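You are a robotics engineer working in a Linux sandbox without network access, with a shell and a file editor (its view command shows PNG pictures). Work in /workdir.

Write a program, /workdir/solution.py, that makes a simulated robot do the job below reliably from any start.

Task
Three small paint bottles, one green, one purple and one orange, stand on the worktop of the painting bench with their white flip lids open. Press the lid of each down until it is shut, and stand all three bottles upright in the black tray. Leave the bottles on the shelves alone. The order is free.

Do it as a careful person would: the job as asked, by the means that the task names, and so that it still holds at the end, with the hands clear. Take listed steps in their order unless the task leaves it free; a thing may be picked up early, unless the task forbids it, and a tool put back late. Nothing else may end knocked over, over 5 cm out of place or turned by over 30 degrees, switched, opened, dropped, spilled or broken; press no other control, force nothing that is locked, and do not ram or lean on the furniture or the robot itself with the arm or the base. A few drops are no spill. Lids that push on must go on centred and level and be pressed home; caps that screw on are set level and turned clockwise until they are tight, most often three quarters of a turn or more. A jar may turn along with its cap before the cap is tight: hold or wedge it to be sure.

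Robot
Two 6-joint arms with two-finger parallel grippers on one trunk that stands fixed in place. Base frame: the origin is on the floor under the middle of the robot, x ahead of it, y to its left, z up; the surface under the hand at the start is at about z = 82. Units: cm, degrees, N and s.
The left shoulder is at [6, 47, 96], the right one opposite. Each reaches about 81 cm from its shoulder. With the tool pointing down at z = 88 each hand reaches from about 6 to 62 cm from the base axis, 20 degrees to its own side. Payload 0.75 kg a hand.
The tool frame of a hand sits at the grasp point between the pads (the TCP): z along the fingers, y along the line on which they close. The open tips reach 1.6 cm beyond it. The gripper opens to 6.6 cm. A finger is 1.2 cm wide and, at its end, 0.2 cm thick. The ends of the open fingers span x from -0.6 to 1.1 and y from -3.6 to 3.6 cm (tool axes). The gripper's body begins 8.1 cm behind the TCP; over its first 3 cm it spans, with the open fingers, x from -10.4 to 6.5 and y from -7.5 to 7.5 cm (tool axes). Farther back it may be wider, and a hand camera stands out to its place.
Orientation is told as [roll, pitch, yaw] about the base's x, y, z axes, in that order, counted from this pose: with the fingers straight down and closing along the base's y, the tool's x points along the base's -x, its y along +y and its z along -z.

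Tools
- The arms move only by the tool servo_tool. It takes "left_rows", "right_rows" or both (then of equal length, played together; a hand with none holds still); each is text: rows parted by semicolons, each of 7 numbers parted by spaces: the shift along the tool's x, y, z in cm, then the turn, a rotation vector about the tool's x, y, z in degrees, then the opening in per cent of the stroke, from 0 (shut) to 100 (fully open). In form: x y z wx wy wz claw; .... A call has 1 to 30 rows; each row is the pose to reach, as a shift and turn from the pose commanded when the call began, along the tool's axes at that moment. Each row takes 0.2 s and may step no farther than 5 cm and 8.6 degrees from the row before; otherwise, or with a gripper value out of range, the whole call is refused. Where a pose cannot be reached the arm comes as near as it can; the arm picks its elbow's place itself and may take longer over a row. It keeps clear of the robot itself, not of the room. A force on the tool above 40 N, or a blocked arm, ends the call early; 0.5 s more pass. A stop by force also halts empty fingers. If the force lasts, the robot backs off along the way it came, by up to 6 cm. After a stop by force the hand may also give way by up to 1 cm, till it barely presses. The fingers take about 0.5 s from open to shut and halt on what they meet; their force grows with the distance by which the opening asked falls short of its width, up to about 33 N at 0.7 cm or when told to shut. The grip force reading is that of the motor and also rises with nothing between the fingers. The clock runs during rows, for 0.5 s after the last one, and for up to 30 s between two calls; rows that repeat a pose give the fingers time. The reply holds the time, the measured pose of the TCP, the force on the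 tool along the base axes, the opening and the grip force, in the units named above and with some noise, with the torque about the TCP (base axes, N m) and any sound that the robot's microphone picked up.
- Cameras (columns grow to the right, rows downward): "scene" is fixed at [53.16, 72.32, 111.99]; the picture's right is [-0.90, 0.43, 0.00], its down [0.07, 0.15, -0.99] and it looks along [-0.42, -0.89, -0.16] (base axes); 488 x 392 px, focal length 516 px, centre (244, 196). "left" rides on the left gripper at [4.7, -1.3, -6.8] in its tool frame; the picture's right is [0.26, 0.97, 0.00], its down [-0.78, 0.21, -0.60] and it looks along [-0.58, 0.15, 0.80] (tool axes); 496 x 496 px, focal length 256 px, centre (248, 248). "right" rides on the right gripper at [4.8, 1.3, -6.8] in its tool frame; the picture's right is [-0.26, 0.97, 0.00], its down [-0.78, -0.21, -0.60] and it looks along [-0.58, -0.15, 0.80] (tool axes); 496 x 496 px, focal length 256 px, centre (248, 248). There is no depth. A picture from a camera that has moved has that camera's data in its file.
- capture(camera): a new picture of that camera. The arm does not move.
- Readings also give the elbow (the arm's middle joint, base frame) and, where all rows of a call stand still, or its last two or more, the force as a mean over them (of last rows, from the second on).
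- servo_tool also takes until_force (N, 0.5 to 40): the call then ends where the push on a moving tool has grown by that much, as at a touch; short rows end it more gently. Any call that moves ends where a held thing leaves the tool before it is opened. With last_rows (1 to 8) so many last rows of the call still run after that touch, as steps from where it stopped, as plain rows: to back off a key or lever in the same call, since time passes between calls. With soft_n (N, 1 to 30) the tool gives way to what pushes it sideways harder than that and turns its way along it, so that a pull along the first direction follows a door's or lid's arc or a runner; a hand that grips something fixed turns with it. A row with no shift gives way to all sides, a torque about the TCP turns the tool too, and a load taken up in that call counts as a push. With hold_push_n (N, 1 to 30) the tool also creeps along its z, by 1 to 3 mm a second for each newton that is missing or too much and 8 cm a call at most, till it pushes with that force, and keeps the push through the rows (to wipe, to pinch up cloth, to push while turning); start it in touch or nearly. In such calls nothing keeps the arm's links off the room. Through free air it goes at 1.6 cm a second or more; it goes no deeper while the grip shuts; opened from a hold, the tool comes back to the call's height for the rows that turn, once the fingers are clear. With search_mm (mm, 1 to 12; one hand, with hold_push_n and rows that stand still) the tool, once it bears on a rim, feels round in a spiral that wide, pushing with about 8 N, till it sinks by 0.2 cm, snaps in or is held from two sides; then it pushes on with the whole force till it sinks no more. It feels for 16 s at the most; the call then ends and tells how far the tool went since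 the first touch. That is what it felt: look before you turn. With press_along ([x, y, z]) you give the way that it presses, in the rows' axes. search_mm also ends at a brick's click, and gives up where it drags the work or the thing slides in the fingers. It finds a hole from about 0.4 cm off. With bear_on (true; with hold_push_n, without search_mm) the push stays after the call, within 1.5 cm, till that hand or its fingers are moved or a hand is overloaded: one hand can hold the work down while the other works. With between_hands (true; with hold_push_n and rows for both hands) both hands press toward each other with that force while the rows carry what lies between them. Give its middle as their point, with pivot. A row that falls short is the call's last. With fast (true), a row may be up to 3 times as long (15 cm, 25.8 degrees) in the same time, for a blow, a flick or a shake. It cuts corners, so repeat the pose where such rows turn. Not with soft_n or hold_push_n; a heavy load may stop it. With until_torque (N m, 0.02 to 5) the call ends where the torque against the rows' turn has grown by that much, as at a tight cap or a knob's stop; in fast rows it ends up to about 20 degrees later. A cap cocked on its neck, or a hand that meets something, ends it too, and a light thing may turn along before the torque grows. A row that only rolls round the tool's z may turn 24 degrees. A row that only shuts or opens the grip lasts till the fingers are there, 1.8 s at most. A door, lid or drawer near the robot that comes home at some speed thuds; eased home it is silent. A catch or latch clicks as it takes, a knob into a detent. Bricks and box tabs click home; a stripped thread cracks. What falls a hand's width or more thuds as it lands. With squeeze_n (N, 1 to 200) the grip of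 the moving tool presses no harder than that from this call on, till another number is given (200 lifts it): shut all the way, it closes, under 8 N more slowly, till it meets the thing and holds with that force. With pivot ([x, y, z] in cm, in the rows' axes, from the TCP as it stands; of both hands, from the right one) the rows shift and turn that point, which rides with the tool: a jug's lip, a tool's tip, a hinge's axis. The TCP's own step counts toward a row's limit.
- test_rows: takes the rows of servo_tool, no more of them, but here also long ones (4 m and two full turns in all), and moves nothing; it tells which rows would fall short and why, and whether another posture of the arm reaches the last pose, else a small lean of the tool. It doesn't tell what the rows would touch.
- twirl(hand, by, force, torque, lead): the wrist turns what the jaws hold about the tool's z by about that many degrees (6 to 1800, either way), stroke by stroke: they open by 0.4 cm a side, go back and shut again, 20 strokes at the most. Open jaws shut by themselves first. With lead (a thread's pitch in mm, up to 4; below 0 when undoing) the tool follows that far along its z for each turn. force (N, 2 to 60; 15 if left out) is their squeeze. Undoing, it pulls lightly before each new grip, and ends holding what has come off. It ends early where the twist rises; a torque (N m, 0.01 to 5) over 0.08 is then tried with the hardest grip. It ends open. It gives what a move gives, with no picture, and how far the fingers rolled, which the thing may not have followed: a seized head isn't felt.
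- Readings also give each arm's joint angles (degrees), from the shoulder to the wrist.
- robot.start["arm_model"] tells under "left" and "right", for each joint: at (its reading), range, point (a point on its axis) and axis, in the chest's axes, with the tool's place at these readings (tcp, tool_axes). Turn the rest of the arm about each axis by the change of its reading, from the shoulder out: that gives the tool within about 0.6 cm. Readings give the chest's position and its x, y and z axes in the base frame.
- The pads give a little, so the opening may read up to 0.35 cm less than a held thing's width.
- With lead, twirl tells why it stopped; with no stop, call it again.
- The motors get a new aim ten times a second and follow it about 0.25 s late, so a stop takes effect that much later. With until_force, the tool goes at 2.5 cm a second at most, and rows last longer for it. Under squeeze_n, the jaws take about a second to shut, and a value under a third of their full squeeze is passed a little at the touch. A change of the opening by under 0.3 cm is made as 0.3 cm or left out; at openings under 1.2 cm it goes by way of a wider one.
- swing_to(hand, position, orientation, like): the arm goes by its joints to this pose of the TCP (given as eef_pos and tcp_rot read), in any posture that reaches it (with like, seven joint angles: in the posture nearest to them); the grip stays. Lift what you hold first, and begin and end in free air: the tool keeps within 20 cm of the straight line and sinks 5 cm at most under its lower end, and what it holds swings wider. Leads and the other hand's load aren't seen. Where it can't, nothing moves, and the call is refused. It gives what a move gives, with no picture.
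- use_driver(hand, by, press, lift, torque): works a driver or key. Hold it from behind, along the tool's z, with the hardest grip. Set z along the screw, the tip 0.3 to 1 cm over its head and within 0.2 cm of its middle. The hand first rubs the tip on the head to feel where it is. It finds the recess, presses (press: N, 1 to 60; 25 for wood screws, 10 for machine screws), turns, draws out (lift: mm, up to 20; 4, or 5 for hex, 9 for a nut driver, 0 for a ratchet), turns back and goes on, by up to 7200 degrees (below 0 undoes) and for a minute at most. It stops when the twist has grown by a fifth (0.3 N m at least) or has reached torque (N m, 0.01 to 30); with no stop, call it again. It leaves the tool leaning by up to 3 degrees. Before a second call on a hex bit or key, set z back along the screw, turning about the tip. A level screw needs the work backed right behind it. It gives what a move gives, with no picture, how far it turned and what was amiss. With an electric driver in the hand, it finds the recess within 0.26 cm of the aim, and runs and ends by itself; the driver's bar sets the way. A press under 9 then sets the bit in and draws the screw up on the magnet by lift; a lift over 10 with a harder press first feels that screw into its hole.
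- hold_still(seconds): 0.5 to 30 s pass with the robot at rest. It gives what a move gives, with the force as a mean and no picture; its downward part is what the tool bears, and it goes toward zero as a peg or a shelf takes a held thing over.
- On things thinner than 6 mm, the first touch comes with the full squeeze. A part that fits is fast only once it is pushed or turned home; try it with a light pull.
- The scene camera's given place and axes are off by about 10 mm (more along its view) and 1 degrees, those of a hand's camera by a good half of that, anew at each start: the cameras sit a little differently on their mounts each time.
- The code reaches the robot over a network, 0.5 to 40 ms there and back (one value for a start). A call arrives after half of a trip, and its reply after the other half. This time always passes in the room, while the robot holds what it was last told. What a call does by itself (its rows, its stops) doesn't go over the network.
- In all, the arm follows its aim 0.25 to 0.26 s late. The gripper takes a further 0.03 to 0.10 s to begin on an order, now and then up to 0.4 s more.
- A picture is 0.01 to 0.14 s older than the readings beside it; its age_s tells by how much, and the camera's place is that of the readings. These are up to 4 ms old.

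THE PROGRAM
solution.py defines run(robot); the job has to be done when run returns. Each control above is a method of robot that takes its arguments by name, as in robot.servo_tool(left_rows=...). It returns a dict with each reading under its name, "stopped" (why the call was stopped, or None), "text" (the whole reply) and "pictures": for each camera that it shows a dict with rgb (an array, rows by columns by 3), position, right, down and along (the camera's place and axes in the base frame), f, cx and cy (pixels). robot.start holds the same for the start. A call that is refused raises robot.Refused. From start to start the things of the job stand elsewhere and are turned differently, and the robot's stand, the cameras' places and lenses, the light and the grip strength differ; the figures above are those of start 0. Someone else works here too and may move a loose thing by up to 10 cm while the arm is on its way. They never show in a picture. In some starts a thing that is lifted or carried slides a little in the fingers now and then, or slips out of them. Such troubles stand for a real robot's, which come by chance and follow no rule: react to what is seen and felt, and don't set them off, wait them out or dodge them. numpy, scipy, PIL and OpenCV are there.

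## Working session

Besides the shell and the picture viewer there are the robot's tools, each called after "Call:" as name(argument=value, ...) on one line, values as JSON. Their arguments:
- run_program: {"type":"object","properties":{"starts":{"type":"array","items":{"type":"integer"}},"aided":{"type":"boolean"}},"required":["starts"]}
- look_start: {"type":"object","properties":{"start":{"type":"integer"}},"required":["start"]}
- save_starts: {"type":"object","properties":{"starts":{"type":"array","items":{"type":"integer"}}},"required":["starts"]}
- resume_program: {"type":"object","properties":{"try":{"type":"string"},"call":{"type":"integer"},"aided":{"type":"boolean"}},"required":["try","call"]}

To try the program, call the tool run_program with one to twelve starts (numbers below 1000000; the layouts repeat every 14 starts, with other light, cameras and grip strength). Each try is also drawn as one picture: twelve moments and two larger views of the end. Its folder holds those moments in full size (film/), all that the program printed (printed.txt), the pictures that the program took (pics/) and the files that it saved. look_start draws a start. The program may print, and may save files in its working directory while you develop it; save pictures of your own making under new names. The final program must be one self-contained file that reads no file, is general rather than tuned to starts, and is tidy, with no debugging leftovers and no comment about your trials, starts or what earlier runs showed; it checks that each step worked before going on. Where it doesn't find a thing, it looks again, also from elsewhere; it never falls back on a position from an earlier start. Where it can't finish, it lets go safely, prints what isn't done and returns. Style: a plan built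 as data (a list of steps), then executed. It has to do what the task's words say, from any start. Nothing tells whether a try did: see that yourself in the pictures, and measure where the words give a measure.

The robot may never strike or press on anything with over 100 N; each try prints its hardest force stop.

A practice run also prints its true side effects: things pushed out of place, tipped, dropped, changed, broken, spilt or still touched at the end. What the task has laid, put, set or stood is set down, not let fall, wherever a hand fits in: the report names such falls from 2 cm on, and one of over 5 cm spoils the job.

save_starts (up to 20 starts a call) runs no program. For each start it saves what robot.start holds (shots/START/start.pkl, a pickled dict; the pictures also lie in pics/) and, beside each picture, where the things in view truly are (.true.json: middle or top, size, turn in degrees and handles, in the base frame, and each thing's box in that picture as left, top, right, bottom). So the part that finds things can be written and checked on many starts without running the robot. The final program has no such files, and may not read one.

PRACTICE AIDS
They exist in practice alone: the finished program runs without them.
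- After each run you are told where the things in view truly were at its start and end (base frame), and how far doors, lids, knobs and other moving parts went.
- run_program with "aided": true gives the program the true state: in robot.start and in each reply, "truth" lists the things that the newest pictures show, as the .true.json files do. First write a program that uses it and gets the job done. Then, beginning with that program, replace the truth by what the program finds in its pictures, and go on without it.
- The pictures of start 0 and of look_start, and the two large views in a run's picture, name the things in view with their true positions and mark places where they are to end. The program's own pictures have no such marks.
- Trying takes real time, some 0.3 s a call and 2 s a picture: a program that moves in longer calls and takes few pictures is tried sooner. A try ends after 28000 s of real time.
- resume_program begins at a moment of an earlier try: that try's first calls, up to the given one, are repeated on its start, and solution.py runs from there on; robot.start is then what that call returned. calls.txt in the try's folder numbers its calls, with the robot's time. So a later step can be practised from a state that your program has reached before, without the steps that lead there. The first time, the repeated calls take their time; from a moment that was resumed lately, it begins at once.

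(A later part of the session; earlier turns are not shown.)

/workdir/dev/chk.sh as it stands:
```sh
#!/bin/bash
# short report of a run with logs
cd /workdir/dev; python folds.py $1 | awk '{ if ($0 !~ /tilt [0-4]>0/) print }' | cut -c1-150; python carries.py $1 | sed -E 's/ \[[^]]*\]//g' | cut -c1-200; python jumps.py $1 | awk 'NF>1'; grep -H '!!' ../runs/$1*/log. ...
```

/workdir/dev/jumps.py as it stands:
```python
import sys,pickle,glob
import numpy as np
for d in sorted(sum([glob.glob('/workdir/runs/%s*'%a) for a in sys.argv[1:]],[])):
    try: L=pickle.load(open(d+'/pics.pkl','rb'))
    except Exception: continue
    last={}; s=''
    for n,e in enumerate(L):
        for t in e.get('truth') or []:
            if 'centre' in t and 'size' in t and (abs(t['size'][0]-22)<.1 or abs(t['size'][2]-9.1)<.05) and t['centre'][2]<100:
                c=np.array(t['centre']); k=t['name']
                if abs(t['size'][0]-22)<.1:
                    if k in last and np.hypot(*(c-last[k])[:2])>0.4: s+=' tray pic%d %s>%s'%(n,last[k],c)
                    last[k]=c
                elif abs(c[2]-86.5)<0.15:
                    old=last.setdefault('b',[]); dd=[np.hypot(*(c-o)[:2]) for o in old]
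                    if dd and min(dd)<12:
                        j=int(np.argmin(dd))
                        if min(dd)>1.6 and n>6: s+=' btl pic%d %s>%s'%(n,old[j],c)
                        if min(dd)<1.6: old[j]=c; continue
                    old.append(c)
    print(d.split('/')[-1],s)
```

Call:
run_program(starts=[134,131,133,137,138,139], aided=true)

```text
start 134: the program ran to its end; ended at 431 s after 241 calls; force stops 0; side effects: none; picture: runs/018_start134/film.png
truly, at the start (base frame, cm): flip lid middle [41.4, 17.3, 92.4], turned to 100.0 degrees (shut 0.0, open 150.0); settled paint bottle middle [40.8, 15.5, 86.5], turned -18.0 degrees; block tray top [35.4, -3.0, 82.4], turned 137.0 degrees; flip lid middle [43.0, -23.1, 92.4], turned to 100.0 degrees (shut 0.0, open 150.0); settled paint bottle middle [44.3, -24.5, 86.5], turned 43.0 degrees; flip lid middle [34.7, 29.6, 92.4], turned to 100.0 degrees (shut 0.0, open 150.0); settled paint bottle middle [36.2, 28.4, 86.5], turned 50.0 degrees; yellow paint jar middle [57.0, 27.5, 84.6], turned -90.0 degrees; blue paint jar middle [57.0, 20.0, 84.6], turned -90.0 degrees; red paint jar middle [57.0, 35.0, 84.6], turned -90.0 degrees; soil block tray middle [35.4, -3.0, 83.2], turned 137.0 degrees; wide paint brush middle [53.8, 3.7, 83.1], turned 0.0 degrees; wide paint brush middle [56.5, 3.5, 83.1], turned 0.0 degrees; ceramic brush rest middle [58.0, 4.5, 82.3], turned -90.0 degrees; banding wheel speed dial middle [68.5, 11.5, 86.3], turned to 0.0 degrees (shut 0.0, open 140.0); wide paint brush middle [59.2, 3.3, 83.1], turned 0.0 degrees
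truly, at the end (base frame, cm): flip lid middle [37.1, -1.9, 92.0], turned to -0.0 degrees (shut 0.0, open 150.0); settled paint bottle middle [37.1, -1.8, 86.9], turned -32.0 degrees; flip lid middle [38.2, -9.2, 92.0], turned to -0.0 degrees (shut 0.0, open 150.0); settled paint bottle middle [38.1, -9.2, 86.9], turned 77.0 degrees; flip lid middle [28.5, -1.1, 92.0], turned to -0.0 degrees (shut 0.0, open 150.0); settled paint bottle middle [28.5, -1.1, 86.9], turned 32.0 degrees; river pebble middle [57.0, -41.9, 83.1], turned 104.0 degrees; copper plant tag middle [55.5, -52.0, 82.1], turned -84.0 degrees; red paint jar middle [57.0, 35.0, 84.6], turned -90.0 degrees; copper plant tag middle [55.5, -61.0, 82.1], turned -88.0 degrees; banded clay pot middle [61.0, -30.0, 87.3], turned -91.0 degrees; yellow paint jar middle [57.0, 27.5, 84.6], turned -90.0 degrees; tags and pebbles drawer middle [43.4, -45.3, 69.7], slid to 0.0 (shut 0.0, open 33.0)
truly, parts that move: flip lid turns from 0 (shut) to 150 (open) degrees: 100 at the start, 100 to 100 on the way, 100 at the end; flip lid turns from 0 (shut) to 150 (open) degrees: 100 at the start, 100 to 100 on the way, 100 at the end; flip lid turns from 0 (shut) to 150 (open) degrees: 100 at the start, -0 to 100.2 on the way, -0 at the end; banding wheel speed dial turns from 0 (shut) to 140 (open) degrees: 0 at the start, 0 to 0 on the way, 0 at the end; tags and pebbles drawer slides from 0 (shut) to 330 (open) mm: 0 at the start, 0 to 0 on the way, 0 at the end; markers drawer slides from 0 (shut) to 330 (open) mm: 0 at the start, 0 to 0 on the way, 0 at the end; flip lid turns from 0 (shut) to 150 (open) degrees: 100.4 at the start, 100.4 to 100.4 on the way, 100.4 at the end; flip lid turns from 0 (shut) to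 150 (open) degrees: 71.4 at the start, 71.4 to 71.4 on the way, 71.4 at the end
put_in_tray: the tray is not where it was

start 131: the program ran to its end; ended at 478 s after 296 calls; force stops 0; side effects: none; picture: runs/018_start131/film.png
truly, at the start (base frame, cm): flip lid middle [46.4, 36.2, 92.4], turned to 100.0 degrees (shut 0.0, open 150.0); settled paint bottle middle [46.8, 34.3, 86.5], turned 11.0 degrees; block tray top [36.0, -5.4, 82.4], turned 58.0 degrees; flip lid middle [29.3, -25.0, 92.4], turned to 100.0 degrees (shut 0.0, open 150.0); settled paint bottle middle [31.0, -24.1, 86.5], turned 117.0 degrees; flip lid middle [46.1, 21.1, 92.4], turned to 100.0 degrees (shut 0.0, open 150.0); settled paint bottle middle [44.9, 22.6, 86.5], turned -140.0 degrees; soil block tray middle [36.0, -5.4, 83.2], turned 58.0 degrees; blue paint jar middle [57.0, 25.0, 84.6], turned -90.0 degrees; yellow paint jar middle [57.0, 32.5, 84.6], turned -90.0 degrees; wide paint brush middle [53.8, 8.7, 83.1], turned 0.0 degrees; medium clay pot middle [59.5, -11.0, 87.3], turned 147.0 degrees; red paint jar middle [57.0, 40.0, 84.6], turned -90.0 degrees; wide paint brush middle [56.5, 8.5, 83.1], turned 0.0 degrees; ceramic brush rest middle [58.0, 9.5, 82.3], turned -90.0 degrees; wide paint brush middle [59.2, 8.3, 83.1], turned 0.0 degrees
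truly, at the end (base frame, cm): flip lid middle [41.6, -1.6, 92.0], turned to -0.0 degrees (shut 0.0, open 150.0); settled paint bottle middle [41.6, -1.6, 86.9], turned 9.0 degrees; block tray top [36.0, -5.4, 82.4], turned 58.0 degrees; flip lid middle [34.6, -11.6, 92.0], turned to -0.0 degrees (shut 0.0, open 150.0); settled paint bottle middle [34.6, -11.7, 86.9], turned 161.0 degrees; flip lid middle [33.6, -3.6, 92.0], turned to -0.0 degrees (shut 0.0, open 150.0); settled paint bottle middle [33.6, -3.6, 86.9], turned 177.0 degrees; copper plant tag middle [55.5, -47.0, 82.1], turned -84.0 degrees; red paint jar middle [57.0, 40.0, 84.6], turned -90.0 degrees; river pebble middle [57.0, -36.9, 83.1], turned 104.0 degrees; copper plant tag middle [55.5, -56.0, 82.1], turned -88.0 degrees; yellow paint jar middle [57.0, 32.5, 84.6], turned -90.0 degrees; blue paint jar middle [57.0, 25.0, 84.6], turned -90.0 degrees; tags and pebbles drawer middle [43.4, -40.3, 69.7], slid to 0.0 (shut 0.0, open 33.0); banded clay pot middle [61.0, -25.0, 87.3], turned -91.0 degrees; painted pebble middle [57.0, -68.1, 83.1], turned 131.0 degrees
truly, parts that move: flip lid turns from 0 (shut) to 150 (open) degrees: 100 at the start, 100 to 100 on the way, 100 at the end; flip lid turns from 0 (shut) to 150 (open) degrees: 100 at the start, 100 to 100.2 on the way, 100.2 at the end; flip lid turns from 0 (shut) to 150 (open) degrees: 100 at the start, 100 to 100.2 on the way, 100.2 at the end; tags and pebbles drawer slides from 0 (shut) to 330 (open) mm: 0 at the start, 0 to 0 on the way, 0 at the end; flip lid turns from 0 (shut) to 150 (open) degrees: 72.2 at the start, 72.1 to 72.2 on the way, 72.1 at the end; flip lid turns from 0 (shut) to 150 (open) degrees: 72.1 at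 the start, 72.1 to 72.1 on the way, 72.1 at the end; flip lid turns from 0 (shut) to 150 (open) degrees: 71.8 at the start, 71.8 to 71.8 on the way, 71.8 at the end; flip lid turns from 0 (shut) to 150 (open) degrees: 41.3 at the start, -0 to 41.3 on the way, -0 at the end
put_in_tray: the right arm was stopped in row 6 (right hand): the held thing left the tool; the commanded pose is now the measured one
put_in_tray: the green bottle has slid in the fingers

start 133: the program ran to its end; ended at 364 s after 212 calls; force stops 0; side effects: none; picture: runs/018_start133/film.png
truly, at the start (base frame, cm): flip lid middle [38.3, 27.8, 92.4], turned to 100.0 degrees (shut 0.0, open 150.0); settled paint bottle middle [39.8, 29.0, 86.5], turned 129.0 degrees; block tray top [31.5, 0.5, 82.4], turned -118.0 degrees; flip lid middle [36.4, -20.0, 92.4], turned to 100.0 degrees (shut 0.0, open 150.0); settled paint bottle middle [38.2, -19.3, 86.5], turned 112.0 degrees; flip lid middle [28.4, 24.9, 92.4], turned to 100.0 degrees (shut 0.0, open 150.0); settled paint bottle middle [30.3, 25.2, 86.5], turned 98.0 degrees; soil block tray middle [31.5, 0.5, 83.2], turned -118.0 degrees; yellow paint jar middle [52.0, 32.5, 84.6], turned -90.0 degrees; wide paint brush middle [48.8, 8.7, 83.1], turned 0.0 degrees; red paint jar middle [52.0, 40.0, 84.6], turned -90.0 degrees; blue paint jar middle [52.0, 25.0, 84.6], turned -90.0 degrees; wide paint brush middle [51.5, 8.5, 83.1], turned 0.0 degrees; medium clay pot middle [54.5, -11.0, 87.3], turned 147.0 degrees; ceramic brush rest middle [53.0, 9.5, 82.3], turned -90.0 degrees; wide paint brush middle [54.2, 8.3, 83.1], turned 0.0 degrees
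truly, at the end (base frame, cm): flip lid middle [28.3, 0.9, 92.0], turned to -0.0 degrees (shut 0.0, open 150.0); settled paint bottle middle [28.3, 0.9, 86.9], turned 96.0 degrees; block tray top [31.5, 0.5, 82.4], turned -118.0 degrees; flip lid middle [30.9, -6.5, 92.0], turned to -0.0 degrees (shut 0.0, open 150.0); settled paint bottle middle [30.9, -6.5, 86.9], turned 129.0 degrees; flip lid middle [36.5, 4.9, 92.0], turned to -0.0 degrees (shut 0.0, open 150.0); settled paint bottle middle [36.5, 4.9, 86.9], turned 87.0 degrees; red paint jar middle [52.0, 40.0, 84.6], turned -90.0 degrees; copper plant tag middle [50.5, -47.0, 82.1], turned -84.0 degrees; river pebble middle [52.0, -36.9, 83.1], turned 104.0 degrees; yellow paint jar middle [52.0, 32.5, 84.6], turned -90.0 degrees; copper plant tag middle [50.5, -56.0, 82.1], turned -88.0 degrees; blue paint jar middle [52.0, 25.0, 84.6], turned -90.0 degrees; banded clay pot middle [56.0, -25.0, 87.3], turned -91.0 degrees; painted pebble middle [52.0, -68.1, 83.1], turned 131.0 degrees
truly, parts that move: flip lid turns from 0 (shut) to 150 (open) degrees: 100 at the start, 100 to 100 on the way, 100 at the end; flip lid turns from 0 (shut) to 150 (open) degrees: 100 at the start, 100 to 100 on the way, 100 at the end; flip lid turns from 0 (shut) to 150 (open) degrees: 100 at the start, 100 to 100 on the way, 100 at the end; dryer switch turns from 0 (shut) to 44 (open) degrees: -0 at the start, -0 to -0 on the way, -0 at the end; flip lid turns from 0 (shut) to 150 (open) degrees: 100 at the start, 100 to 100 on the way, 100 at the end; flip lid turns from 0 (shut) to 150 (open) degrees: 74.2 at the start, 74.2 to 74.2 on the way, 74.2 at the end; flip lid turns from 0 (shut) to 150 (open) degrees: 73.9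 at the start, 73.9 to 73.9 on the way, 73.9 at the end; flip lid turns from 0 (shut) to 150 (open) degrees: 74 at the start, 74 to 74 on the way, 74 at the end

start 137: the program ran to its end; ended at 353 s after 215 calls; force stops 0; side effects: none; picture: runs/018_start137/film.png
truly, at the start (base frame, cm): flip lid middle [47.7, 16.7, 92.4], turned to 100.0 degrees (shut 0.0, open 150.0); settled paint bottle middle [49.1, 15.4, 86.5], turned 45.0 degrees; block tray top [37.7, -1.7, 82.4], turned -97.0 degrees; flip lid middle [44.9, -19.7, 92.4], turned to 100.0 degrees (shut 0.0, open 150.0); settled paint bottle middle [43.1, -19.2, 86.5], turned -106.0 degrees; flip lid middle [33.6, 17.2, 92.4], turned to 100.0 degrees (shut 0.0, open 150.0); settled paint bottle middle [32.0, 16.1, 86.5], turned -54.0 degrees; soil block tray middle [37.7, -1.7, 83.2], turned -97.0 degrees; blue paint jar middle [57.0, 20.0, 84.6], turned -90.0 degrees; yellow paint jar middle [57.0, 27.5, 84.6], turned -90.0 degrees; medium clay pot middle [59.5, -16.0, 87.3], turned 147.0 degrees; red paint jar middle [57.0, 35.0, 84.6], turned -90.0 degrees; wide paint brush middle [53.8, 3.7, 83.1], turned 0.0 degrees; wide paint brush middle [56.5, 3.5, 83.1], turned 0.0 degrees; ceramic brush rest middle [58.0, 4.5, 82.3], turned -90.0 degrees; wide paint brush middle [59.2, 3.3, 83.1], turned 0.0 degrees
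truly, at the end (base frame, cm): flip lid middle [41.9, 4.5, 92.0], turned to -0.0 degrees (shut 0.0, open 150.0); settled paint bottle middle [41.8, 4.5, 86.9], turned 28.0 degrees; block tray top [37.7, -1.7, 82.4], turned -97.0 degrees; flip lid middle [39.8, -8.5, 92.0], turned to -0.0 degrees (shut 0.0, open 150.0); settled paint bottle middle [39.9, -8.5, 86.9], turned -109.0 degrees; flip lid middle [35.4, -1.1, 92.0], turned to -0.0 degrees (shut 0.0, open 150.0); settled paint bottle middle [35.4, -1.1, 86.9], turned -16.0 degrees; river pebble middle [57.0, -41.9, 83.1], turned 104.0 degrees; copper plant tag middle [55.5, -52.0, 82.1], turned -84.0 degrees; red paint jar middle [57.0, 35.0, 84.6], turned -90.0 degrees; copper plant tag middle [55.5, -61.0, 82.1], turned -88.0 degrees; banded clay pot middle [61.0, -30.0, 87.3], turned -91.0 degrees; yellow paint jar middle [57.0, 27.5, 84.6], turned -90.0 degrees; tags and pebbles drawer middle [43.4, -45.3, 69.7], slid to 0.0 (shut 0.0, open 33.0); blue paint jar middle [57.0, 20.0, 84.6], turned -90.0 degrees
truly, parts that move: flip lid turns from 0 (shut) to 150 (open) degrees: 100 at the start, 100 to 100 on the way, 100 at the end; flip lid turns from 0 (shut) to 150 (open) degrees: 100 at the start, 100 to 100 on the way, 100 at the end; flip lid turns from 0 (shut) to 150 (open) degrees: 100 at the start, 72.6 to 100 on the way, 72.6 at the end; tags and pebbles drawer slides from 0 (shut) to 330 (open) mm: 0 at the start, 0 to 0 on the way, 0 at the end; markers drawer slides from 0 (shut) to 330 (open) mm: 0 at the start, 0 to 0 on the way, 0 at the end; flip lid turns from 0 (shut) to 150 (open) degrees: 100.2 at the start, 100.2 to 100.2 on the way, 100.2 at the end; flip lid turns from 0 (shut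) to 150 (open) degrees: 72.5 at the start, 72.5 to 72.5 on the way, 72.5 at the end; flip lid turns from 0 (shut) to 150 (open) degrees: 72.5 at the start, 72.5 to 72.5 on the way, 72.5 at the end

start 138: the program ran to its end; ended at 366 s after 202 calls; force stops 0; side effects: none; picture: runs/018_start138/film.png
truly, at the start (base frame, cm): flip lid middle [39.0, 16.6, 92.4], turned to 100.0 degrees (shut 0.0, open 150.0); settled paint bottle middle [38.8, 14.7, 86.5], turned -6.0 degrees; block tray top [34.5, -10.1, 82.4], turned -53.0 degrees; flip lid middle [39.9, -30.5, 92.4], turned to 100.0 degrees (shut 0.0, open 150.0); settled paint bottle middle [38.9, -32.1, 86.5], turned -32.0 degrees; flip lid middle [39.5, 22.8, 92.4], turned to 100.0 degrees (shut 0.0, open 150.0); settled paint bottle middle [37.7, 22.1, 86.5], turned -69.0 degrees; soil block tray middle [34.5, -10.1, 83.2], turned -53.0 degrees; wide paint brush middle [53.8, 3.7, 83.1], turned 0.0 degrees; blue paint jar middle [57.0, 20.0, 84.6], turned -90.0 degrees; wide paint brush middle [56.5, 3.5, 83.1], turned 0.0 degrees; ceramic brush rest middle [58.0, 4.5, 82.3], turned -90.0 degrees; wide paint brush middle [59.2, 3.3, 83.1], turned 0.0 degrees; medium clay pot middle [59.5, -16.0, 87.3], turned 148.0 degrees; yellow paint jar middle [57.0, 27.5, 84.6], turned -90.0 degrees; markers drawer middle [43.4, 10.0, 69.7], slid to 0.0 (shut 0.0, open 33.0)
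truly, at the end (base frame, cm): flip lid middle [34.6, -5.0, 92.0], turned to -0.0 degrees (shut 0.0, open 150.0); settled paint bottle middle [34.6, -5.0, 86.9], turned -73.0 degrees; block tray top [34.5, -10.1, 82.4], turned -53.0 degrees; flip lid middle [38.6, -14.6, 92.0], turned to -0.0 degrees (shut 0.0, open 150.0); settled paint bottle middle [38.6, -14.6, 86.9], turned -10.0 degrees; flip lid middle [28.8, -6.8, 92.0], turned to -0.0 degrees (shut 0.0, open 150.0); settled paint bottle middle [28.8, -6.8, 86.9], turned -51.0 degrees; river pebble middle [57.0, -41.9, 83.1], turned 104.0 degrees; copper plant tag middle [55.5, -52.0, 82.1], turned -84.0 degrees; copper plant tag middle [55.5, -61.0, 82.1], turned -88.0 degrees; yellow paint jar middle [57.0, 27.5, 84.6], turned -90.0 degrees; banded clay pot middle [61.0, -30.0, 87.3], turned -91.0 degrees; tags and pebbles drawer middle [43.4, -45.3, 69.7], slid to 0.0 (shut 0.0, open 33.0); soil block tray middle [34.5, -10.1, 83.2], turned -53.0 degrees; blue paint jar middle [57.0, 20.0, 84.6], turned -90.0 degrees
truly, parts that move: flip lid turns from 0 (shut) to 150 (open) degrees: 100 at the start, 100 to 100.1 on the way, 100.1 at the end; flip lid turns from 0 (shut) to 150 (open) degrees: 100 at the start, 100 to 100.1 on the way, 100.1 at the end; flip lid turns from 0 (shut) to 150 (open) degrees: 100 at the start, 100 to 100 on the way, 100 at the end; markers drawer slides from 0 (shut) to 330 (open) mm: 0 at the start, 0 to 0 on the way, 0 at the end; dryer switch turns from 0 (shut) to 44 (open) degrees: -0 at the start, -0 to -0 on the way, -0 at the end; tags and pebbles drawer slides from 0 (shut) to 330 (open) mm: 0 at the start, 0 to 0 on the way, 0 at the end; flip lid turns from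 0 (shut) to 150 (open) degrees: 71.6 at the start, 71.6 to 71.6 on the way, 71.6 at the end; flip lid turns from 0 (shut) to 150 (open) degrees: 71.6 at the start, 71.5 to 71.6 on the way, 71.5 at the end

start 139: the program ran to its end; ended at 605 s after 331 calls; force stops 0; side effects: none; picture: runs/018_start139/film.png
truly, at the start (base frame, cm): flip lid middle [49.9, 13.8, 92.4], turned to 100.0 degrees (shut 0.0, open 150.0); settled paint bottle middle [49.4, 15.6, 86.5], turned -164.0 degrees; block tray top [30.6, -5.8, 82.4], turned 87.0 degrees; flip lid middle [33.6, -19.8, 92.4], turned to 100.0 degrees (shut 0.0, open 150.0); settled paint bottle middle [31.8, -20.4, 86.5], turned -73.0 degrees; flip lid middle [29.5, 30.8, 92.4], turned to 100.0 degrees (shut 0.0, open 150.0); settled paint bottle middle [29.8, 28.9, 86.5], turned 9.0 degrees; soil block tray middle [30.6, -5.8, 83.2], turned 87.0 degrees; blue paint jar middle [57.0, 20.0, 84.6], turned -90.0 degrees; yellow paint jar middle [57.0, 27.5, 84.6], turned -90.0 degrees; wide paint brush middle [53.8, 3.7, 83.1], turned 0.0 degrees; red paint jar middle [57.0, 35.0, 84.6], turned -90.0 degrees; wide paint brush middle [56.5, 3.5, 83.1], turned 0.0 degrees; medium clay pot middle [59.5, -16.0, 87.3], turned 148.0 degrees; ceramic brush rest middle [58.0, 4.5, 82.3], turned -90.0 degrees; wide paint brush middle [59.2, 3.3, 83.1], turned 0.0 degrees
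truly, at the end (base frame, cm): flip lid middle [28.4, -3.3, 92.0], turned to -0.0 degrees (shut 0.0, open 150.0); settled paint bottle middle [28.3, -3.4, 86.9], turned 169.0 degrees; block tray top [30.6, -5.8, 82.4], turned 87.0 degrees; flip lid middle [33.7, -20.0, 92.4], turned to 101.0 degrees (shut 0.0, open 150.0); settled paint bottle middle [31.8, -20.5, 86.5], turned -76.0 degrees; flip lid middle [33.9, 0.9, 92.0], turned to -0.0 degrees (shut 0.0, open 150.0); settled paint bottle middle [33.9, 0.9, 86.9], turned -75.0 degrees; river pebble middle [57.0, -41.9, 83.1], turned 104.0 degrees; copper plant tag middle [55.5, -52.0, 82.1], turned -84.0 degrees; copper plant tag middle [55.5, -61.0, 82.1], turned -88.0 degrees; yellow paint jar middle [57.0, 27.5, 84.6], turned -90.0 degrees; banded clay pot middle [61.0, -30.0, 87.3], turned -91.0 degrees; tags and pebbles drawer middle [43.4, -45.3, 69.7], slid to 0.0 (shut 0.0, open 33.0); blue paint jar middle [57.0, 20.0, 84.6], turned -90.0 degrees
truly, parts that move: flip lid turns from 0 (shut) to 150 (open) degrees: 100 at the start, 100 to 100 on the way, 100 at the end; flip lid turns from 0 (shut) to 150 (open) degrees: 100 at the start, 100 to 100 on the way, 100 at the end; flip lid turns from 0 (shut) to 150 (open) degrees: 100 at the start, 100 to 100 on the way, 100 at the end; markers drawer slides from 0 (shut) to 330 (open) mm: 0 at the start, 0 to 0 on the way, 0 at the end; tags and pebbles drawer slides from 0 (shut) to 330 (open) mm: 0 at the start, 0 to 0 on the way, 0 at the end; dryer switch turns from 0 (shut) to 44 (open) degrees: -0 at the start, -0 to -0 on the way, -0 at the end; banding wheel speed dial turns from 0 (shut) to 140 (open) degrees: 0 at the start, 0 to 0 on the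 way, 0 at the end; flip lid turns from 0 (shut) to 150 (open) degrees: 99.3 at the start, 99.3 to 99.3 on the way, 99.3 at the end
shut_lid: the purple bottle's lid was missed
shut_lid: the purple bottle's lid was missed
shut_lid: the purple bottle's lid was missed
shut_lid: the purple bottle's lid was missed
shut_lid: the purple bottle's lid was missed
shut_lid: the purple bottle's lid was missed
shut_lid: the purple bottle's lid was missed
shut_lid: the purple bottle's lid was missed
shut_lid: the purple bottle's lid was missed
shut_lid: the purple bottle's lid was missed
Not done: the purple bottle's lid is not shut.
Not done: the purple bottle does not stand in the tray.
```

```bash
cd /workdir/runs/018_start139; grep -n 'purple' log.txt | grep -v find_ | head -70 | cut -c1-220
```

```text
13:  31.0 >> make_ready  purple
14:  31.0 >> inspect  purple
19:  33.8    track  pic8 purple 3.0 -> <purple [ 30.4 -21.1  91.8] h12 lid98 tilt0> 1.1s
20:  33.8 >> shut_lid  purple
21:  33.8 >> fold  <purple [ 30.4 -21.1  91.8] h12 lid98 tilt0>
22:  33.8    fold  <purple [ 30.4 -21.1  91.8] h12 lid98 tilt0> -> (right ([ 0 15  0] 28.0)) 0.0s
23:  38.2    track  pic9 purple 3.0 -> <purple [ 30.4 -20.   92. ] h12 lid97 tilt0> 0.8s
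24:  41.2    track  pic10 purple 3.0 -> <purple [ 30.8 -20.   92.4] h13 lid101 tilt0> 0.9s
26:  43.8    track  pic11 purple 1.5 -> <purple [ 30.8 -20.   92.4] h13 lid101 tilt0> 0.0s
29:  48.0 !! fold the purple bottle's lid was missed
30:  48.0 !! shut_lid the purple bottle's lid was missed
35:  51.5 >> make_ready  purple
36:  51.5 >> inspect  purple
42:  55.5    track  pic12 purple 3.0 -> <purple [ 31.3 -22.2  91.7] h13 lid99 tilt0> 1.1s
43:  55.5 >> shut_lid  purple
44:  55.5 >> fold  <purple [ 31.3 -22.2  91.7] h13 lid99 tilt0>
45:  55.5    fold  <purple [ 31.3 -22.2  91.7] h13 lid99 tilt0> -> (right ([180  15   0] 28.7)) 0.0s
46:  64.1    track  pic13 purple 3.0 -> <purple [ 33.4 -20.4  92.4] h12 lid101 tilt0> 1.0s
47:  67.5    track  pic14 purple 3.0 -> <purple [ 33.7 -20.4  91.5] h12 lid96 tilt0> 1.1s
51:  72.4    track  pic15 purple 1.5 -> <purple [ 33.6 -20.3  91.6] h12 lid96 tilt0> 0.0s
54:  76.9 !! fold the purple bottle's lid was missed
55:  76.9 !! shut_lid the purple bottle's lid was missed
242: 332.1 >> make_ready  purple
243: 332.1 >> inspect  purple
245: 340.5    track  pic53 purple 3.0 -> <purple [ 30.5 -19.4  91.8] h12 lid97 tilt0> 1.4s
246: 340.5 >> shut_lid  purple
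247: 340.5 >> fold  <purple [ 30.5 -19.4  91.8] h12 lid97 tilt0>
248: 340.5    fold  <purple [ 30.5 -19.4  91.8] h12 lid97 tilt0> -> (right ([  0 -15   0] 27.5)) 0.2s
250: 345.2    track  pic54 purple 3.0 -> <purple [ 29.9 -19.7  91.2] h14 lid99 tilt0> 1.7s
252: 349.6    track  pic55 purple 3.0 -> <purple [ 30.3 -20.   91.9] h12 lid98 tilt0> 0.8s
253: 351.5    track  pic56 purple 1.5 -> <purple [ 30.3 -19.9  91.9] h12 lid98 tilt0> 0.0s
257: 355.1    track  pic57 purple 1.5 -> <purple [ 30.3 -19.9  91.8] h12 lid98 tilt0> 0.0s
261: 360.3 !! fold the purple bottle's lid was missed
262: 360.3 !! shut_lid the purple bottle's lid was missed
267: 364.0 >> make_ready  purple
268: 364.0 >> inspect  purple
271: 366.8    track  pic58 purple 3.0 -> <purple [ 30.4 -21.2  91.8] h12 lid97 tilt0> 0.9s
272: 366.8 >> shut_lid  purple
273: 366.8 >> fold  <purple [ 30.4 -21.2  91.8] h12 lid97 tilt0>
274: 366.8    fold  <purple [ 30.4 -21.2  91.8] h12 lid97 tilt0> -> (right ([180 -15   0] 27.7)) 0.2s
277: 375.7    track  pic59 purple 3.0 -> <purple [ 32.3 -20.3  93.1] h14 lid98 tilt0> 1.4s
278: 379.8    track  pic60 purple 3.0 -> <purple [ 33.3 -20.3  92.7] h12 lid99 tilt0> 1.3s
279: 382.1    track  pic61 purple 1.5 -> <purple [ 33.3 -20.3  92.6] h12 lid99 tilt0> 0.0s
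281: 383.8    track  pic62 purple 1.5 -> <purple [ 33.1 -20.3  92.5] h12 lid98 tilt0> 0.0s
285: 389.1 !! fold the purple bottle's lid was missed
286: 389.1 !! shut_lid the purple bottle's lid was missed
291: 392.6 >> make_ready  purple
292: 392.6 >> inspect  purple
297: 399.1    track  pic63 purple 3.0 -> <purple [ 31.3 -22.   91.7] h13 lid99 tilt0> 1.3s
298: 399.1 >> shut_lid  purple
299: 399.1 >> fold  <purple [ 31.3 -22.   91.7] h13 lid99 tilt0>
300: 399.1    fold  <purple [ 31.3 -22.   91.7] h13 lid99 tilt0> -> (right ([ 0 15 30] 28.5)) 0.6s
302: 406.2    track  pic64 purple 3.0 -> <purple [ 30.3 -20.9  91.9] h13 lid98 tilt0> 1.3s
304: 409.8    track  pic65 purple 3.0 -> <purple [ 30.8 -20.8  92.3] h14 lid102 tilt0> 1.0s
307: 413.1    track  pic66 purple 1.5 -> <purple [ 30.8 -20.7  92.4] h14 lid100 tilt0> 0.0s
313: 420.1 !! fold the purple bottle's lid was missed
314: 420.1 !! shut_lid the purple bottle's lid was missed
319: 423.6 >> make_ready  purple
320: 423.6 >> inspect  purple
322: 426.3    track  pic67 purple 3.0 -> <purple [ 30.4 -19.6  92. ] h12 lid98 tilt0> 1.2s
323: 426.3 >> shut_lid  purple
324: 426.3 >> fold  <purple [ 30.4 -19.6  92. ] h12 lid98 tilt0>
325: 426.3    fold  <purple [ 30.4 -19.6  92. ] h12 lid98 tilt0> -> (right ([  0  10 -30] 28.0)) 0.6s
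327: 430.8    track  pic68 purple 3.0 -> <purple [ 30.4 -19.3  91.4] h11 lid98 tilt0> 1.6s
329: 434.8    track  pic69 purple 3.0 -> <purple [ 30.6 -19.5  91.8] h11 lid99 tilt0> 0.9s
331: 437.4    track  pic70 purple 1.5 -> <purple [ 30.6 -19.4  91.9] h12 lid99 tilt0> 0.0s
334: 441.5 !! fold the purple bottle's lid was missed
335: 441.5 !! shut_lid the purple bottle's lid was missed
340: 445.2 >> make_ready  purple
341: 445.2 >> inspect  purple
```

```bash
cd /workdir/dev; ./chk.sh 018; cat show.py
```

```text
start131 ora  (left ([0 5 0] 18.4) stray [-0.1  0.  -0.1] lid 55.5>41.0>41.2 tilt 5>0 up 0.1 shift 0.7 fz 3
start137 gre  (left ([180 40 0] 29.1) stray [ 0.3  0.5 -0.2] lid 79.0>56.6>56.7 tilt 7>0 up 0.1 shift 1.1 fz 2
start139 pur  (right ([ 0 15 0] 28.0)
start139 pur  (right ([180 15 0] 28.7)
start139 gre  (left ([ 0 -15 0] 31.7) stray [-0.6 -0.1 -0.1] lid 99.3>73.9>74.1 tilt 6>0 up 0.1 shift 0.7 fz 1
start139 pur  (right ([ 0 -15 0] 27.5)
start139 pur  (right ([180 -15 0] 27.7)
start139 pur  (right ([ 0 15 30] 28.5)
start139 pur  (right ([ 0 10 -30] 28.0)
start139 pur  (right ([180 15 -30] 27.8)
start139 pur  (right ([ 0 -20 0] 28.7)
start139 pur  (right ([ 0 -20 0] 26.1)
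start139 pur  (right ([180 5 30] 27.0)
start139 pur  (right ([180 -20 0] 29.4)
start139 pur  (right ([180 40 0] 28.4)
018_start131 r pur yaw45 lean10 | !! the right arm was stopped in row 6 (right hand): the held thing left the tool; the commanded pose is now the measured one z0.0 d1.3 t0 m0.9 |
018_start131 r pur yaw14 lean10 | z4.3 d1.0 t0 m0.98 | z4.4 d1.0 t1 m0.97 | z4.5 d1.1 t2 m0.9 |
018_start131 l ora yaw-16 lean10 | z4.4 d1.3 t0 m0.99 | z4.3 d1.4 t0 m0.99 | z4.3 d1.4 t1 m0.99 | z4.3 d1.3 t1 m0.99 |
018_start131 l gre yaw-16 lean15 | z2.3 d3.4 t2 m0.94 | !! the green bottle has slid in the fingers z2.3 d3.4 t2 m0.94 |
018_start131 l gre yaw-61 lean15 | z4.6 d1.4 t0 m0.97 | z4.1 d1.4 t1 m0.97 | z4.4 d1.4 t2 m0.96 | z4.5 d1.3 t3 m0.95 |
018_start133 r pur yaw41 lean10 | z4.4 d1.1 t0 m0.98 | z4.4 d1.1 t1 m0.96 | z4.7 d1.0 t1 m0.94 |
018_start133 l ora yaw-43 lean10 | z4.3 d1.4 t1 m0.99 | z4.4 d1.3 t0 m0.99 | z4.5 d1.4 t1 m0.98 |
018_start133 l gre yaw-28 lean10 | z4.5 d1.3 t0 m0.97 | z4.2 d1.2 t1 m0.97 | z4.3 d1.3 t1 m0.96 | z4.5 d1.3 t1 m0.9 |
018_start134 l gre yaw-43 lean15 | z4.4 d1.6 t0 m0.97 | z4.2 d1.5 t0 m0.96 | z4.3 d1.6 t1 m0.93 |
018_start134 r pur yaw30 lean10 | z4.4 d1.2 t0 m0.98 | z4.2 d1.3 t1 m0.98 | z4.0 d1.5 t1 m0.93 |
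018_start134 l ora yaw-32 lean10 | z4.3 d1.4 t0 m0.99 | z4.2 d1.5 t0 m0.99 | z4.4 d1.5 t0 m0.98 | z4.3 d1.5 t0 m0.98 | !! the tray is not where it was z4.1 d1.5 t1 m0.99 |
018_start134 l ora yaw-33 lean10 | z4.3 d1.4 t0 m0.99 | z4.3 d1.4 t2 m0.99 | z4.3 d1.3 t3 m0.99 | z4.3 d1.3 t3 m0.99 |
018_start137 l ora yaw-95 lean15 | z4.4 d1.0 t0 m0.98 | z4.5 d1.0 t1 m0.99 | z4.7 d1.1 t2 m0.99 |
018_start137 r pur yaw37 lean10 | z4.2 d1.4 t0 m0.98 | z4.1 d1.6 t1 m0.95 |
018_start137 l gre yaw-36 lean10 | z4.5 d1.4 t0 m0.97 | z4.3 d1.4 t1 m0.9 |
018_start138 r pur yaw25 lean10 | z4.4 d1.5 t0 m0.98 | z4.1 d1.5 t0 m0.98 | z4.0 d1.6 t1 m0.96 |
018_start138 l gre yaw1 lean20 | z4.5 d1.7 t1 m0.97 | z4.3 d1.6 t2 m0.96 | z4.4 d1.5 t4 m0.94 |
018_start138 l ora yaw-38 lean20 | z4.5 d1.4 t0 m0.99 | z4.2 d1.5 t1 m0.99 | z4.2 d1.7 t2 m0.99 | z4.1 d1.8 t3 m0.99 |
018_start139 l gre yaw-36 lean10 | z4.3 d1.3 t1 m0.96 | z4.6 d1.3 t1 m0.95 | z4.8 d1.2 t2 m0.95 | z4.3 d1.1 t1 m0.94 |
018_start139 l ora yaw-36 lean10 | z4.3 d1.1 t0 m0.99 | z4.7 d1.0 t1 m0.99 | z4.8 d0.9 t2 m0.98 | z5.0 d0.8 t3 m0.98 |
018_start131:  95.7 !! put_in_tray the right arm was stopped in row 6 (right hand): the held thing left the tool; the commanded pose is now the measured one
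018_start131: 391.8 !! put_in_tray the green bottle has slid in the fingers
018_start134: 332.1 !! put_in_tray the tray is not where it was
018_start139:  48.0 !! shut_lid the purple bottle's lid was missed
018_start139:  76.9 !! shut_lid the purple bottle's lid was missed
018_start139: 360.3 !! shut_lid the purple bottle's lid was missed
018_start139: 389.1 !! shut_lid the purple bottle's lid was missed
018_start139: 420.1 !! shut_lid the purple bottle's lid was missed
018_start139: 441.5 !! shut_lid the purple bottle's lid was missed
018_start139: 472.8 !! shut_lid the purple bottle's lid was missed
018_start139: 514.2 !! shut_lid the purple bottle's lid was missed
018_start139: 547.9 !! shut_lid the purple bottle's lid was missed
018_start139: 579.1 !! shut_lid the purple bottle's lid was missed
import sys,pickle
sys.path.insert(0,'/workdir/dev')
from data import *
from lib import *
# show.py RUN zoom/full n n n ...
run=sys.argv[1]; mode=sys.argv[2]; L=pickle.load(open('/workdir/runs/%s/pics.pkl'%run,'rb')); ims=[]
for n in map(int,sys.argv[3:]):
    e=L[n]; P=Picture(e['pic'],e['corr'])
    if mode=='full': M=np.array([[1.,0,0],[0,1,0]]); size=496
    else:
        fs=[f for f in e['fits'] if len(f[1])==3]
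        c=P.project(fs[-1][1][0].mean(0)) if fs else np.array([248,120]); M=np.array([[2.5,0,160-2.5*c[0]],[0,2.5,190-2.5*c[1]]]); size=320
    im=cv2.warpAffine(e['pic']['rgb'],M,(size,size),flags=cv2.INTER_CUBIC)
    for name,parts in (e['fits'] if mode=='full' else fs[-1:]):
        for part,col in zip(parts,((255,0,0),(0,255,255),(0,0,255))):
            cv2.polylines(im,[np.int32(cv2.convexHull(np.float32(np.clip(P.project(part),-2000,2000)*M[0,0]+M[:,2]))*16)],True,col,1,cv2.LINE_AA,4)
    ims.append(label(im,'pic%d t=%.0f'%(n,e['t'])))
sheet(ims,cols=min(len(ims),4 if mode=='full' else 6))
```

```bash
cd /workdir/runs/018_start139; sed -n '1,58p' log.txt | cut -c1-220; grep -B4 'fold the purple' log.txt | grep ' w ' | cut -c1-200 | tail -30; cd /workdir/dev; python show.py 018_start139 full 8 9 10 11 13 14 15 57
```

```text
  10.8    calibrate left -> True 0.1s
  14.8    calibrate right -> False 0.1s
  17.9    calibrate right -> False 0.1s
  21.8    calibrate right -> False 0.1s
  21.8 >> find_things 
  21.8 >> search  <generator object Job.find_things.<locals>.<genexpr> at 0x7f81e855bb90>
  24.3    find_bottle pic6 green False -> <green [50.2 15.5 91.1] h-79 lid100 tilt3> a14 e12 s0.76 0.4s
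  24.3    find_bottle pic6 orange False -> <orange [30.5 29.2 91.2] h98 lid100 tilt2> a10 e14 s0.95 0.3s
  24.3    find_bottle pic6 purple False -> <purple [ 31.6 -18.4  91.3] h17 lid100 tilt3> a11 e7 s0.65 0.4s
  24.3    find_tray pic6 -> <tray [30.1 -3.9 82.4] 89 s0.00> 0.3s
  24.3    record_tray  pic6 <tray [30.1 -3.9 82.4] 89 s0.00> -> None 0.0s
  31.0    find_bottle pic7 purple False -> <purple [ 30.9 -20.9  91.6] h13 lid100 tilt2> a16 e16 s0.84 0.2s
  31.0 >> make_ready  purple
  31.0 >> inspect  purple
  33.8    find_bottle pic8 green False -> <green [51.6 14.7 91.3] h-77 lid100 tilt1> a18 e12 s0.76 0.2s
  33.8    find_bottle pic8 purple False -> <purple [ 30.5 -21.1  91.8] h13 lid99 tilt1> a14 e14 s0.86 0.1s
  33.8    find_tray pic8 -> <tray [30.4 -6.2 82.3] 83 s0.00> 0.2s
  33.8    record_tray  pic8 <tray [30.4 -6.2 82.3] 83 s0.00> -> None 0.0s
  33.8    track  pic8 purple 3.0 -> <purple [ 30.4 -21.1  91.8] h12 lid98 tilt0> 1.1s
  33.8 >> shut_lid  purple
  33.8 >> fold  <purple [ 30.4 -21.1  91.8] h12 lid98 tilt0>
  33.8    fold  <purple [ 30.4 -21.1  91.8] h12 lid98 tilt0> -> (right ([ 0 15  0] 28.0)) 0.0s
  38.2    track  pic9 purple 3.0 -> <purple [ 30.4 -20.   92. ] h12 lid97 tilt0> 0.8s
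  41.2    track  pic10 purple 3.0 -> <purple [ 30.8 -20.   92.4] h13 lid101 tilt0> 0.9s
  43.8       . r [ 33.5  -19.34  96.55] [-0.1, 14.5, 12.5] w 4.8 f [1.2, 0.2, 6.7]  lid 100.0 btl [31.8, -20.4, 86.5] tilt 0 h 17.0 
  43.8    track  pic11 purple 1.5 -> <purple [ 30.8 -20.   92.4] h13 lid101 tilt0> 0.0s
  45.3       . r [ 32.85 -19.47  94.5 ] [0.0, 14.8, 12.9] w 4.8 f [2.2, 1.2, 5.8]  lid 100.0 btl [31.8, -20.4, 86.5] tilt 0 h 17.0 
  48.0       . r [ 32.7  -19.43  94.32] [-0.1, 15.2, 12.9] w 0.0 f [0.4, 0.8, 4.1]  lid 100.0 btl [31.8, -20.4, 86.5] tilt 0 h 17.0 
  48.0 !! fold the purple bottle's lid was missed
  48.0 !! shut_lid the purple bottle's lid was missed
  48.0 >> recover 
  49.6       . r [ 32.69 -19.43  94.29] [-0.1, 15.2, 12.9] w 4.83 f [-0.3, -0.6, 4.3]  lid 100.0 btl [31.8, -20.4, 86.5] tilt 0 h 17.0 
  51.5 >> find_things 
  51.5 >> search  <generator object Job.find_things.<locals>.<genexpr> at 0x7f81e85a93c0>
  51.5 >> make_ready  purple
  51.5 >> inspect  purple
  55.5    find_bottle pic12 green False -> <green [52.3 13.2 90.7] h-83 lid100 tilt1> a16 e7 s0.68 0.2s
  55.5    find_bottle pic12 orange False -> <orange [33.6 33.4 90.3] h-105 lid100 tilt1> a12 e12 s0.80 0.2s
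  55.5    find_bottle pic12 purple False -> <purple [ 31.3 -22.1  91.7] h13 lid100 tilt1> a14 e14 s0.86 0.2s
  55.5    find_tray pic12 -> <tray [31.2 -7.6 82.1] 83 s0.00> 0.2s
  55.5    record_tray  pic12 <tray [31.2 -7.6 82.1] 83 s0.00> -> None 0.0s
  55.5    track  pic12 purple 3.0 -> <purple [ 31.3 -22.2  91.7] h13 lid99 tilt0> 1.1s
  55.5 >> shut_lid  purple
  55.5 >> fold  <purple [ 31.3 -22.2  91.7] h13 lid99 tilt0>
  55.5    fold  <purple [ 31.3 -22.2  91.7] h13 lid99 tilt0> -> (right ([180  15   0] 28.7)) 0.0s
  64.1    track  pic13 purple 3.0 -> <purple [ 33.4 -20.4  92.4] h12 lid101 tilt0> 1.0s
  67.5    track  pic14 purple 3.0 -> <purple [ 33.7 -20.4  91.5] h12 lid96 tilt0> 1.1s
  70.5       . r [ 36.28 -19.79  95.49] [0.2, -14.8, -167.9] w 4.81 f [0.2, -0.8, 5.3]  lid 100.0 btl [31.8, -20.4, 86.5] tilt 0 h 17.0 
  71.5       . r [ 36.39 -19.87  95.85] [0.1, -15.0, -167.8] w 4.81 f [-3.5, -2.6, -5.0]  lid 100.0 btl [31.8, -20.4, 86.5] tilt 0 h 17.0 
  72.4       . r [ 36.28 -19.76  95.78] [0.2, -14.9, -167.7] w 4.81 f [14.6, 10.6, 1.8]  lid 100.0 btl [31.8, -20.4, 86.5] tilt 0 h 17.0 
  72.4    track  pic15 purple 1.5 -> <purple [ 33.6 -20.3  91.6] h12 lid96 tilt0> 0.0s
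  73.9       . r [ 35.55 -19.89  93.73] [0.0, -15.2, -167.6] w 4.81 f [15.0, 11.6, -0.6]  lid 100.0 btl [31.8, -20.4, 86.5] tilt 0 h 17.0 
  76.9       . r [ 35.49 -19.93  93.74] [0.0, -15.1, -167.6] w 0.0 f [12.5, 9.4, -0.6]  lid 100.0 btl [31.8, -20.4, 86.5] tilt 0 h 17.0 
  76.9 !! fold the purple bottle's lid was missed
  76.9 !! shut_lid the purple bottle's lid was missed
  76.9 >> recover 
  78.6       . r [ 35.47 -19.93  93.76] [0.0, -15.1, -167.6] w 4.83 f [8.5, 7.8, -1.6]  lid 100.0 btl [31.8, -20.4, 86.5] tilt 0 h 17.0 
  80.6 >> find_things 
  45.3       . r [ 32.85 -19.47  94.5 ] [0.0, 14.8, 12.9] w 4.8 f [2.2, 1.2, 5.8]  lid 100.0 btl [31.8, -20.4, 86.5] tilt 0 h 17.0 
  48.0       . r [ 32.7  -19.43  94.32] [-0.1, 15.2, 12.9] w 0.0 f [0.4, 0.8, 4.1]  lid 100.0 btl [31.8, -20.4, 86.5] tilt 0 h 17.0 
  72.4       . r [ 36.28 -19.76  95.78] [0.2, -14.9, -167.7] w 4.81 f [14.6, 10.6, 1.8]  lid 100.0 btl [31.8, -20.4, 86.5] tilt 0 h 17.0 
  73.9       . r [ 35.55 -19.89  93.73] [0.0, -15.2, -167.6] w 4.81 f [15.0, 11.6, -0.6]  lid 100.0 btl [31.8, -20.4, 86.5] tilt 0 h 17.0 
  76.9       . r [ 35.49 -19.93  93.74] [0.0, -15.1, -167.6] w 0.0 f [12.5, 9.4, -0.6]  lid 100.0 btl [31.8, -20.4, 86.5] tilt 0 h 17.0 
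 356.6       . r [ 31.99 -19.46  94.15] [0.2, -15.4, 12.3] w 4.81 f [-0.2, 1.0, 5.8]  lid 100.0 btl [31.8, -20.4, 86.5] tilt 0 h 17.0 
 357.6       . r [ 31.82 -19.58  93.92] [0.1, -14.9, 12.3] w 4.81 f [0.6, -0.6, 2.7]  lid 100.0 btl [31.8, -20.4, 86.5] tilt 0 h 17.0 
 360.3       . r [ 31.63 -19.71  93.75] [-0.5, -14.4, 12.3] w 0.0 f [-2.2, -2.9, 1.4]  lid 100.0 btl [31.8, -20.4, 86.5] tilt 0 h 17.0 
 385.3       . r [ 34.64 -20.09  94.53] [-0.2, 15.1, -167.8] w 4.79 f [-0.2, 1.8, 6.3]  lid 100.0 btl [31.8, -20.4, 86.5] tilt 0 h 17.0 
 386.3       . r [ 34.61 -19.91  94.74] [0.1, 15.0, -167.3] w 4.79 f [-8.3, -10.2, -3.1]  lid 100.0 btl [31.8, -20.4, 86.5] tilt 0 h 17.0 
 389.1       . r [ 34.67 -19.88  94.79] [0.4, 14.9, -167.2] w 0.0 f [-5.7, -6.9, -0.7]  lid 100.0 btl [31.8, -20.4, 86.5] tilt 0 h 17.0 
 415.4       . r [ 33.09 -20.78  94.3 ] [30.4, 14.6, 16.3] w 4.8 f [-12.0, -6.1, -0.6]  lid 100.0 btl [31.8, -20.4, 86.5] tilt 0 h 17.0 
 416.3       . r [ 33.15 -20.71  94.34] [30.6, 14.2, 16.3] w 4.8 f [13.8, 6.7, -1.8]  lid 100.0 btl [31.8, -20.4, 86.5] tilt 0 h 17.0 
 417.3       . r [ 33.02 -20.73  94.42] [30.6, 14.6, 16.3] w 4.8 f [5.4, 2.6, -6.2]  lid 100.0 btl [31.8, -20.4, 86.5] tilt 0 h 17.0 
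 420.1       . r [ 32.97 -20.76  94.44] [30.3, 14.7, 16.2] w 0.0 f [7.7, 3.7, -3.9]  lid 100.0 btl [31.8, -20.4, 86.5] tilt 0 h 17.0 
 437.4       . r [ 32.67 -17.53  95.48] [-29.9, 10.1, 11.2] w 4.75 f [11.6, 17.6, 0.5]  lid 100.0 btl [31.8, -20.4, 86.5] tilt 0 h 17.0 
 438.7       . r [ 32.47 -18.46  93.94] [-29.9, 10.2, 11.4] w 4.75 f [11.4, 16.1, -1.1]  lid 100.0 btl [31.8, -20.4, 86.5] tilt 0 h 17.0 
 441.5       . r [ 32.55 -18.53  94.02] [-30.0, 9.9, 11.4] w 0.0 f [8.3, 11.9, -1.8]  lid 100.0 btl [31.8, -20.4, 86.5] tilt 0 h 17.0 
 468.7       . r [ 35.8  -17.91  95.33] [31.0, -14.0, -172.8] w 4.81 f [-12.6, -14.8, -2.4]  lid 100.0 btl [31.8, -20.4, 86.5] tilt 0 h 17.0 
 470.0       . r [ 35.44 -18.98  93.54] [30.8, -14.0, -173.2] w 4.81 f [13.6, 16.9, -0.8]  lid 100.0 btl [31.8, -20.4, 86.5] tilt 0 h 17.0 
 472.8       . r [ 35.42 -19.04  93.62] [30.7, -13.9, -173.4] w 0.0 f [5.6, 6.9, -3.1]  lid 100.0 btl [31.8, -20.4, 86.5] tilt 0 h 17.0 
 510.5       . r [ 31.9  -19.29  93.85] [0.0, -19.9, 11.1] w 4.75 f [-0.5, 1.8, 6.2]  lid 100.0 btl [31.8, -20.4, 86.5] tilt 0 h 17.0 
 511.4       . r [ 31.98 -19.33  93.8 ] [0.0, -20.1, 10.7] w 4.75 f [0.1, 1.8, 6.0]  lid 100.0 btl [31.8, -20.4, 86.5] tilt 0 h 17.0 
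 514.2       . r [ 32.02 -19.46  93.61] [-0.1, -20.0, 10.3] w 0.0 f [-3.0, -3.9, 1.9]  lid 100.0 btl [31.8, -20.4, 86.5] tilt 0 h 17.0 
 543.9       . r [ 33.88 -19.97  96.71] [0.2, 19.9, -167.6] w 4.75 f [-6.3, -7.5, -1.4]  lid 100.0 btl [31.8, -20.4, 86.5] tilt 0 h 17.0 
 545.2       . r [ 34.43 -19.98  94.83] [0.2, 20.1, -167.1] w 4.75 f [-0.8, 1.3, 6.3]  lid 100.0 btl [31.8, -20.4, 86.5] tilt 0 h 17.0 
 547.9       . r [ 34.43 -20.08  94.65] [0.3, 19.8, -167.1] w 0.79 f [-0.4, 1.7, 3.1]  lid 101.1 btl [31.9, -20.7, 86.6] tilt 3 h 14.0 
 574.6       . r [ 37.74 -19.71  94.25] [-0.1, -40.1, -168.0] w 4.96 f [21.8, 14.0, -1.0]  lid 101.0 btl [31.8, -20.5, 86.5] tilt 0 h 14.0 
 576.1       . r [ 36.31 -19.9   92.71] [0.1, -39.9, -169.6] w 4.96 f [20.1, 11.4, -1.4]  lid 101.0 btl [31.8, -20.5, 86.5] tilt 0 h 14.0 
 579.1       . r [ 36.24 -19.84  92.71] [-0.1, -39.9, -169.6] w 0.0 f [17.5, 11.0, -1.6]  lid 101.0 btl [31.8, -20.5, 86.5] tilt 0 h 14.0 
```

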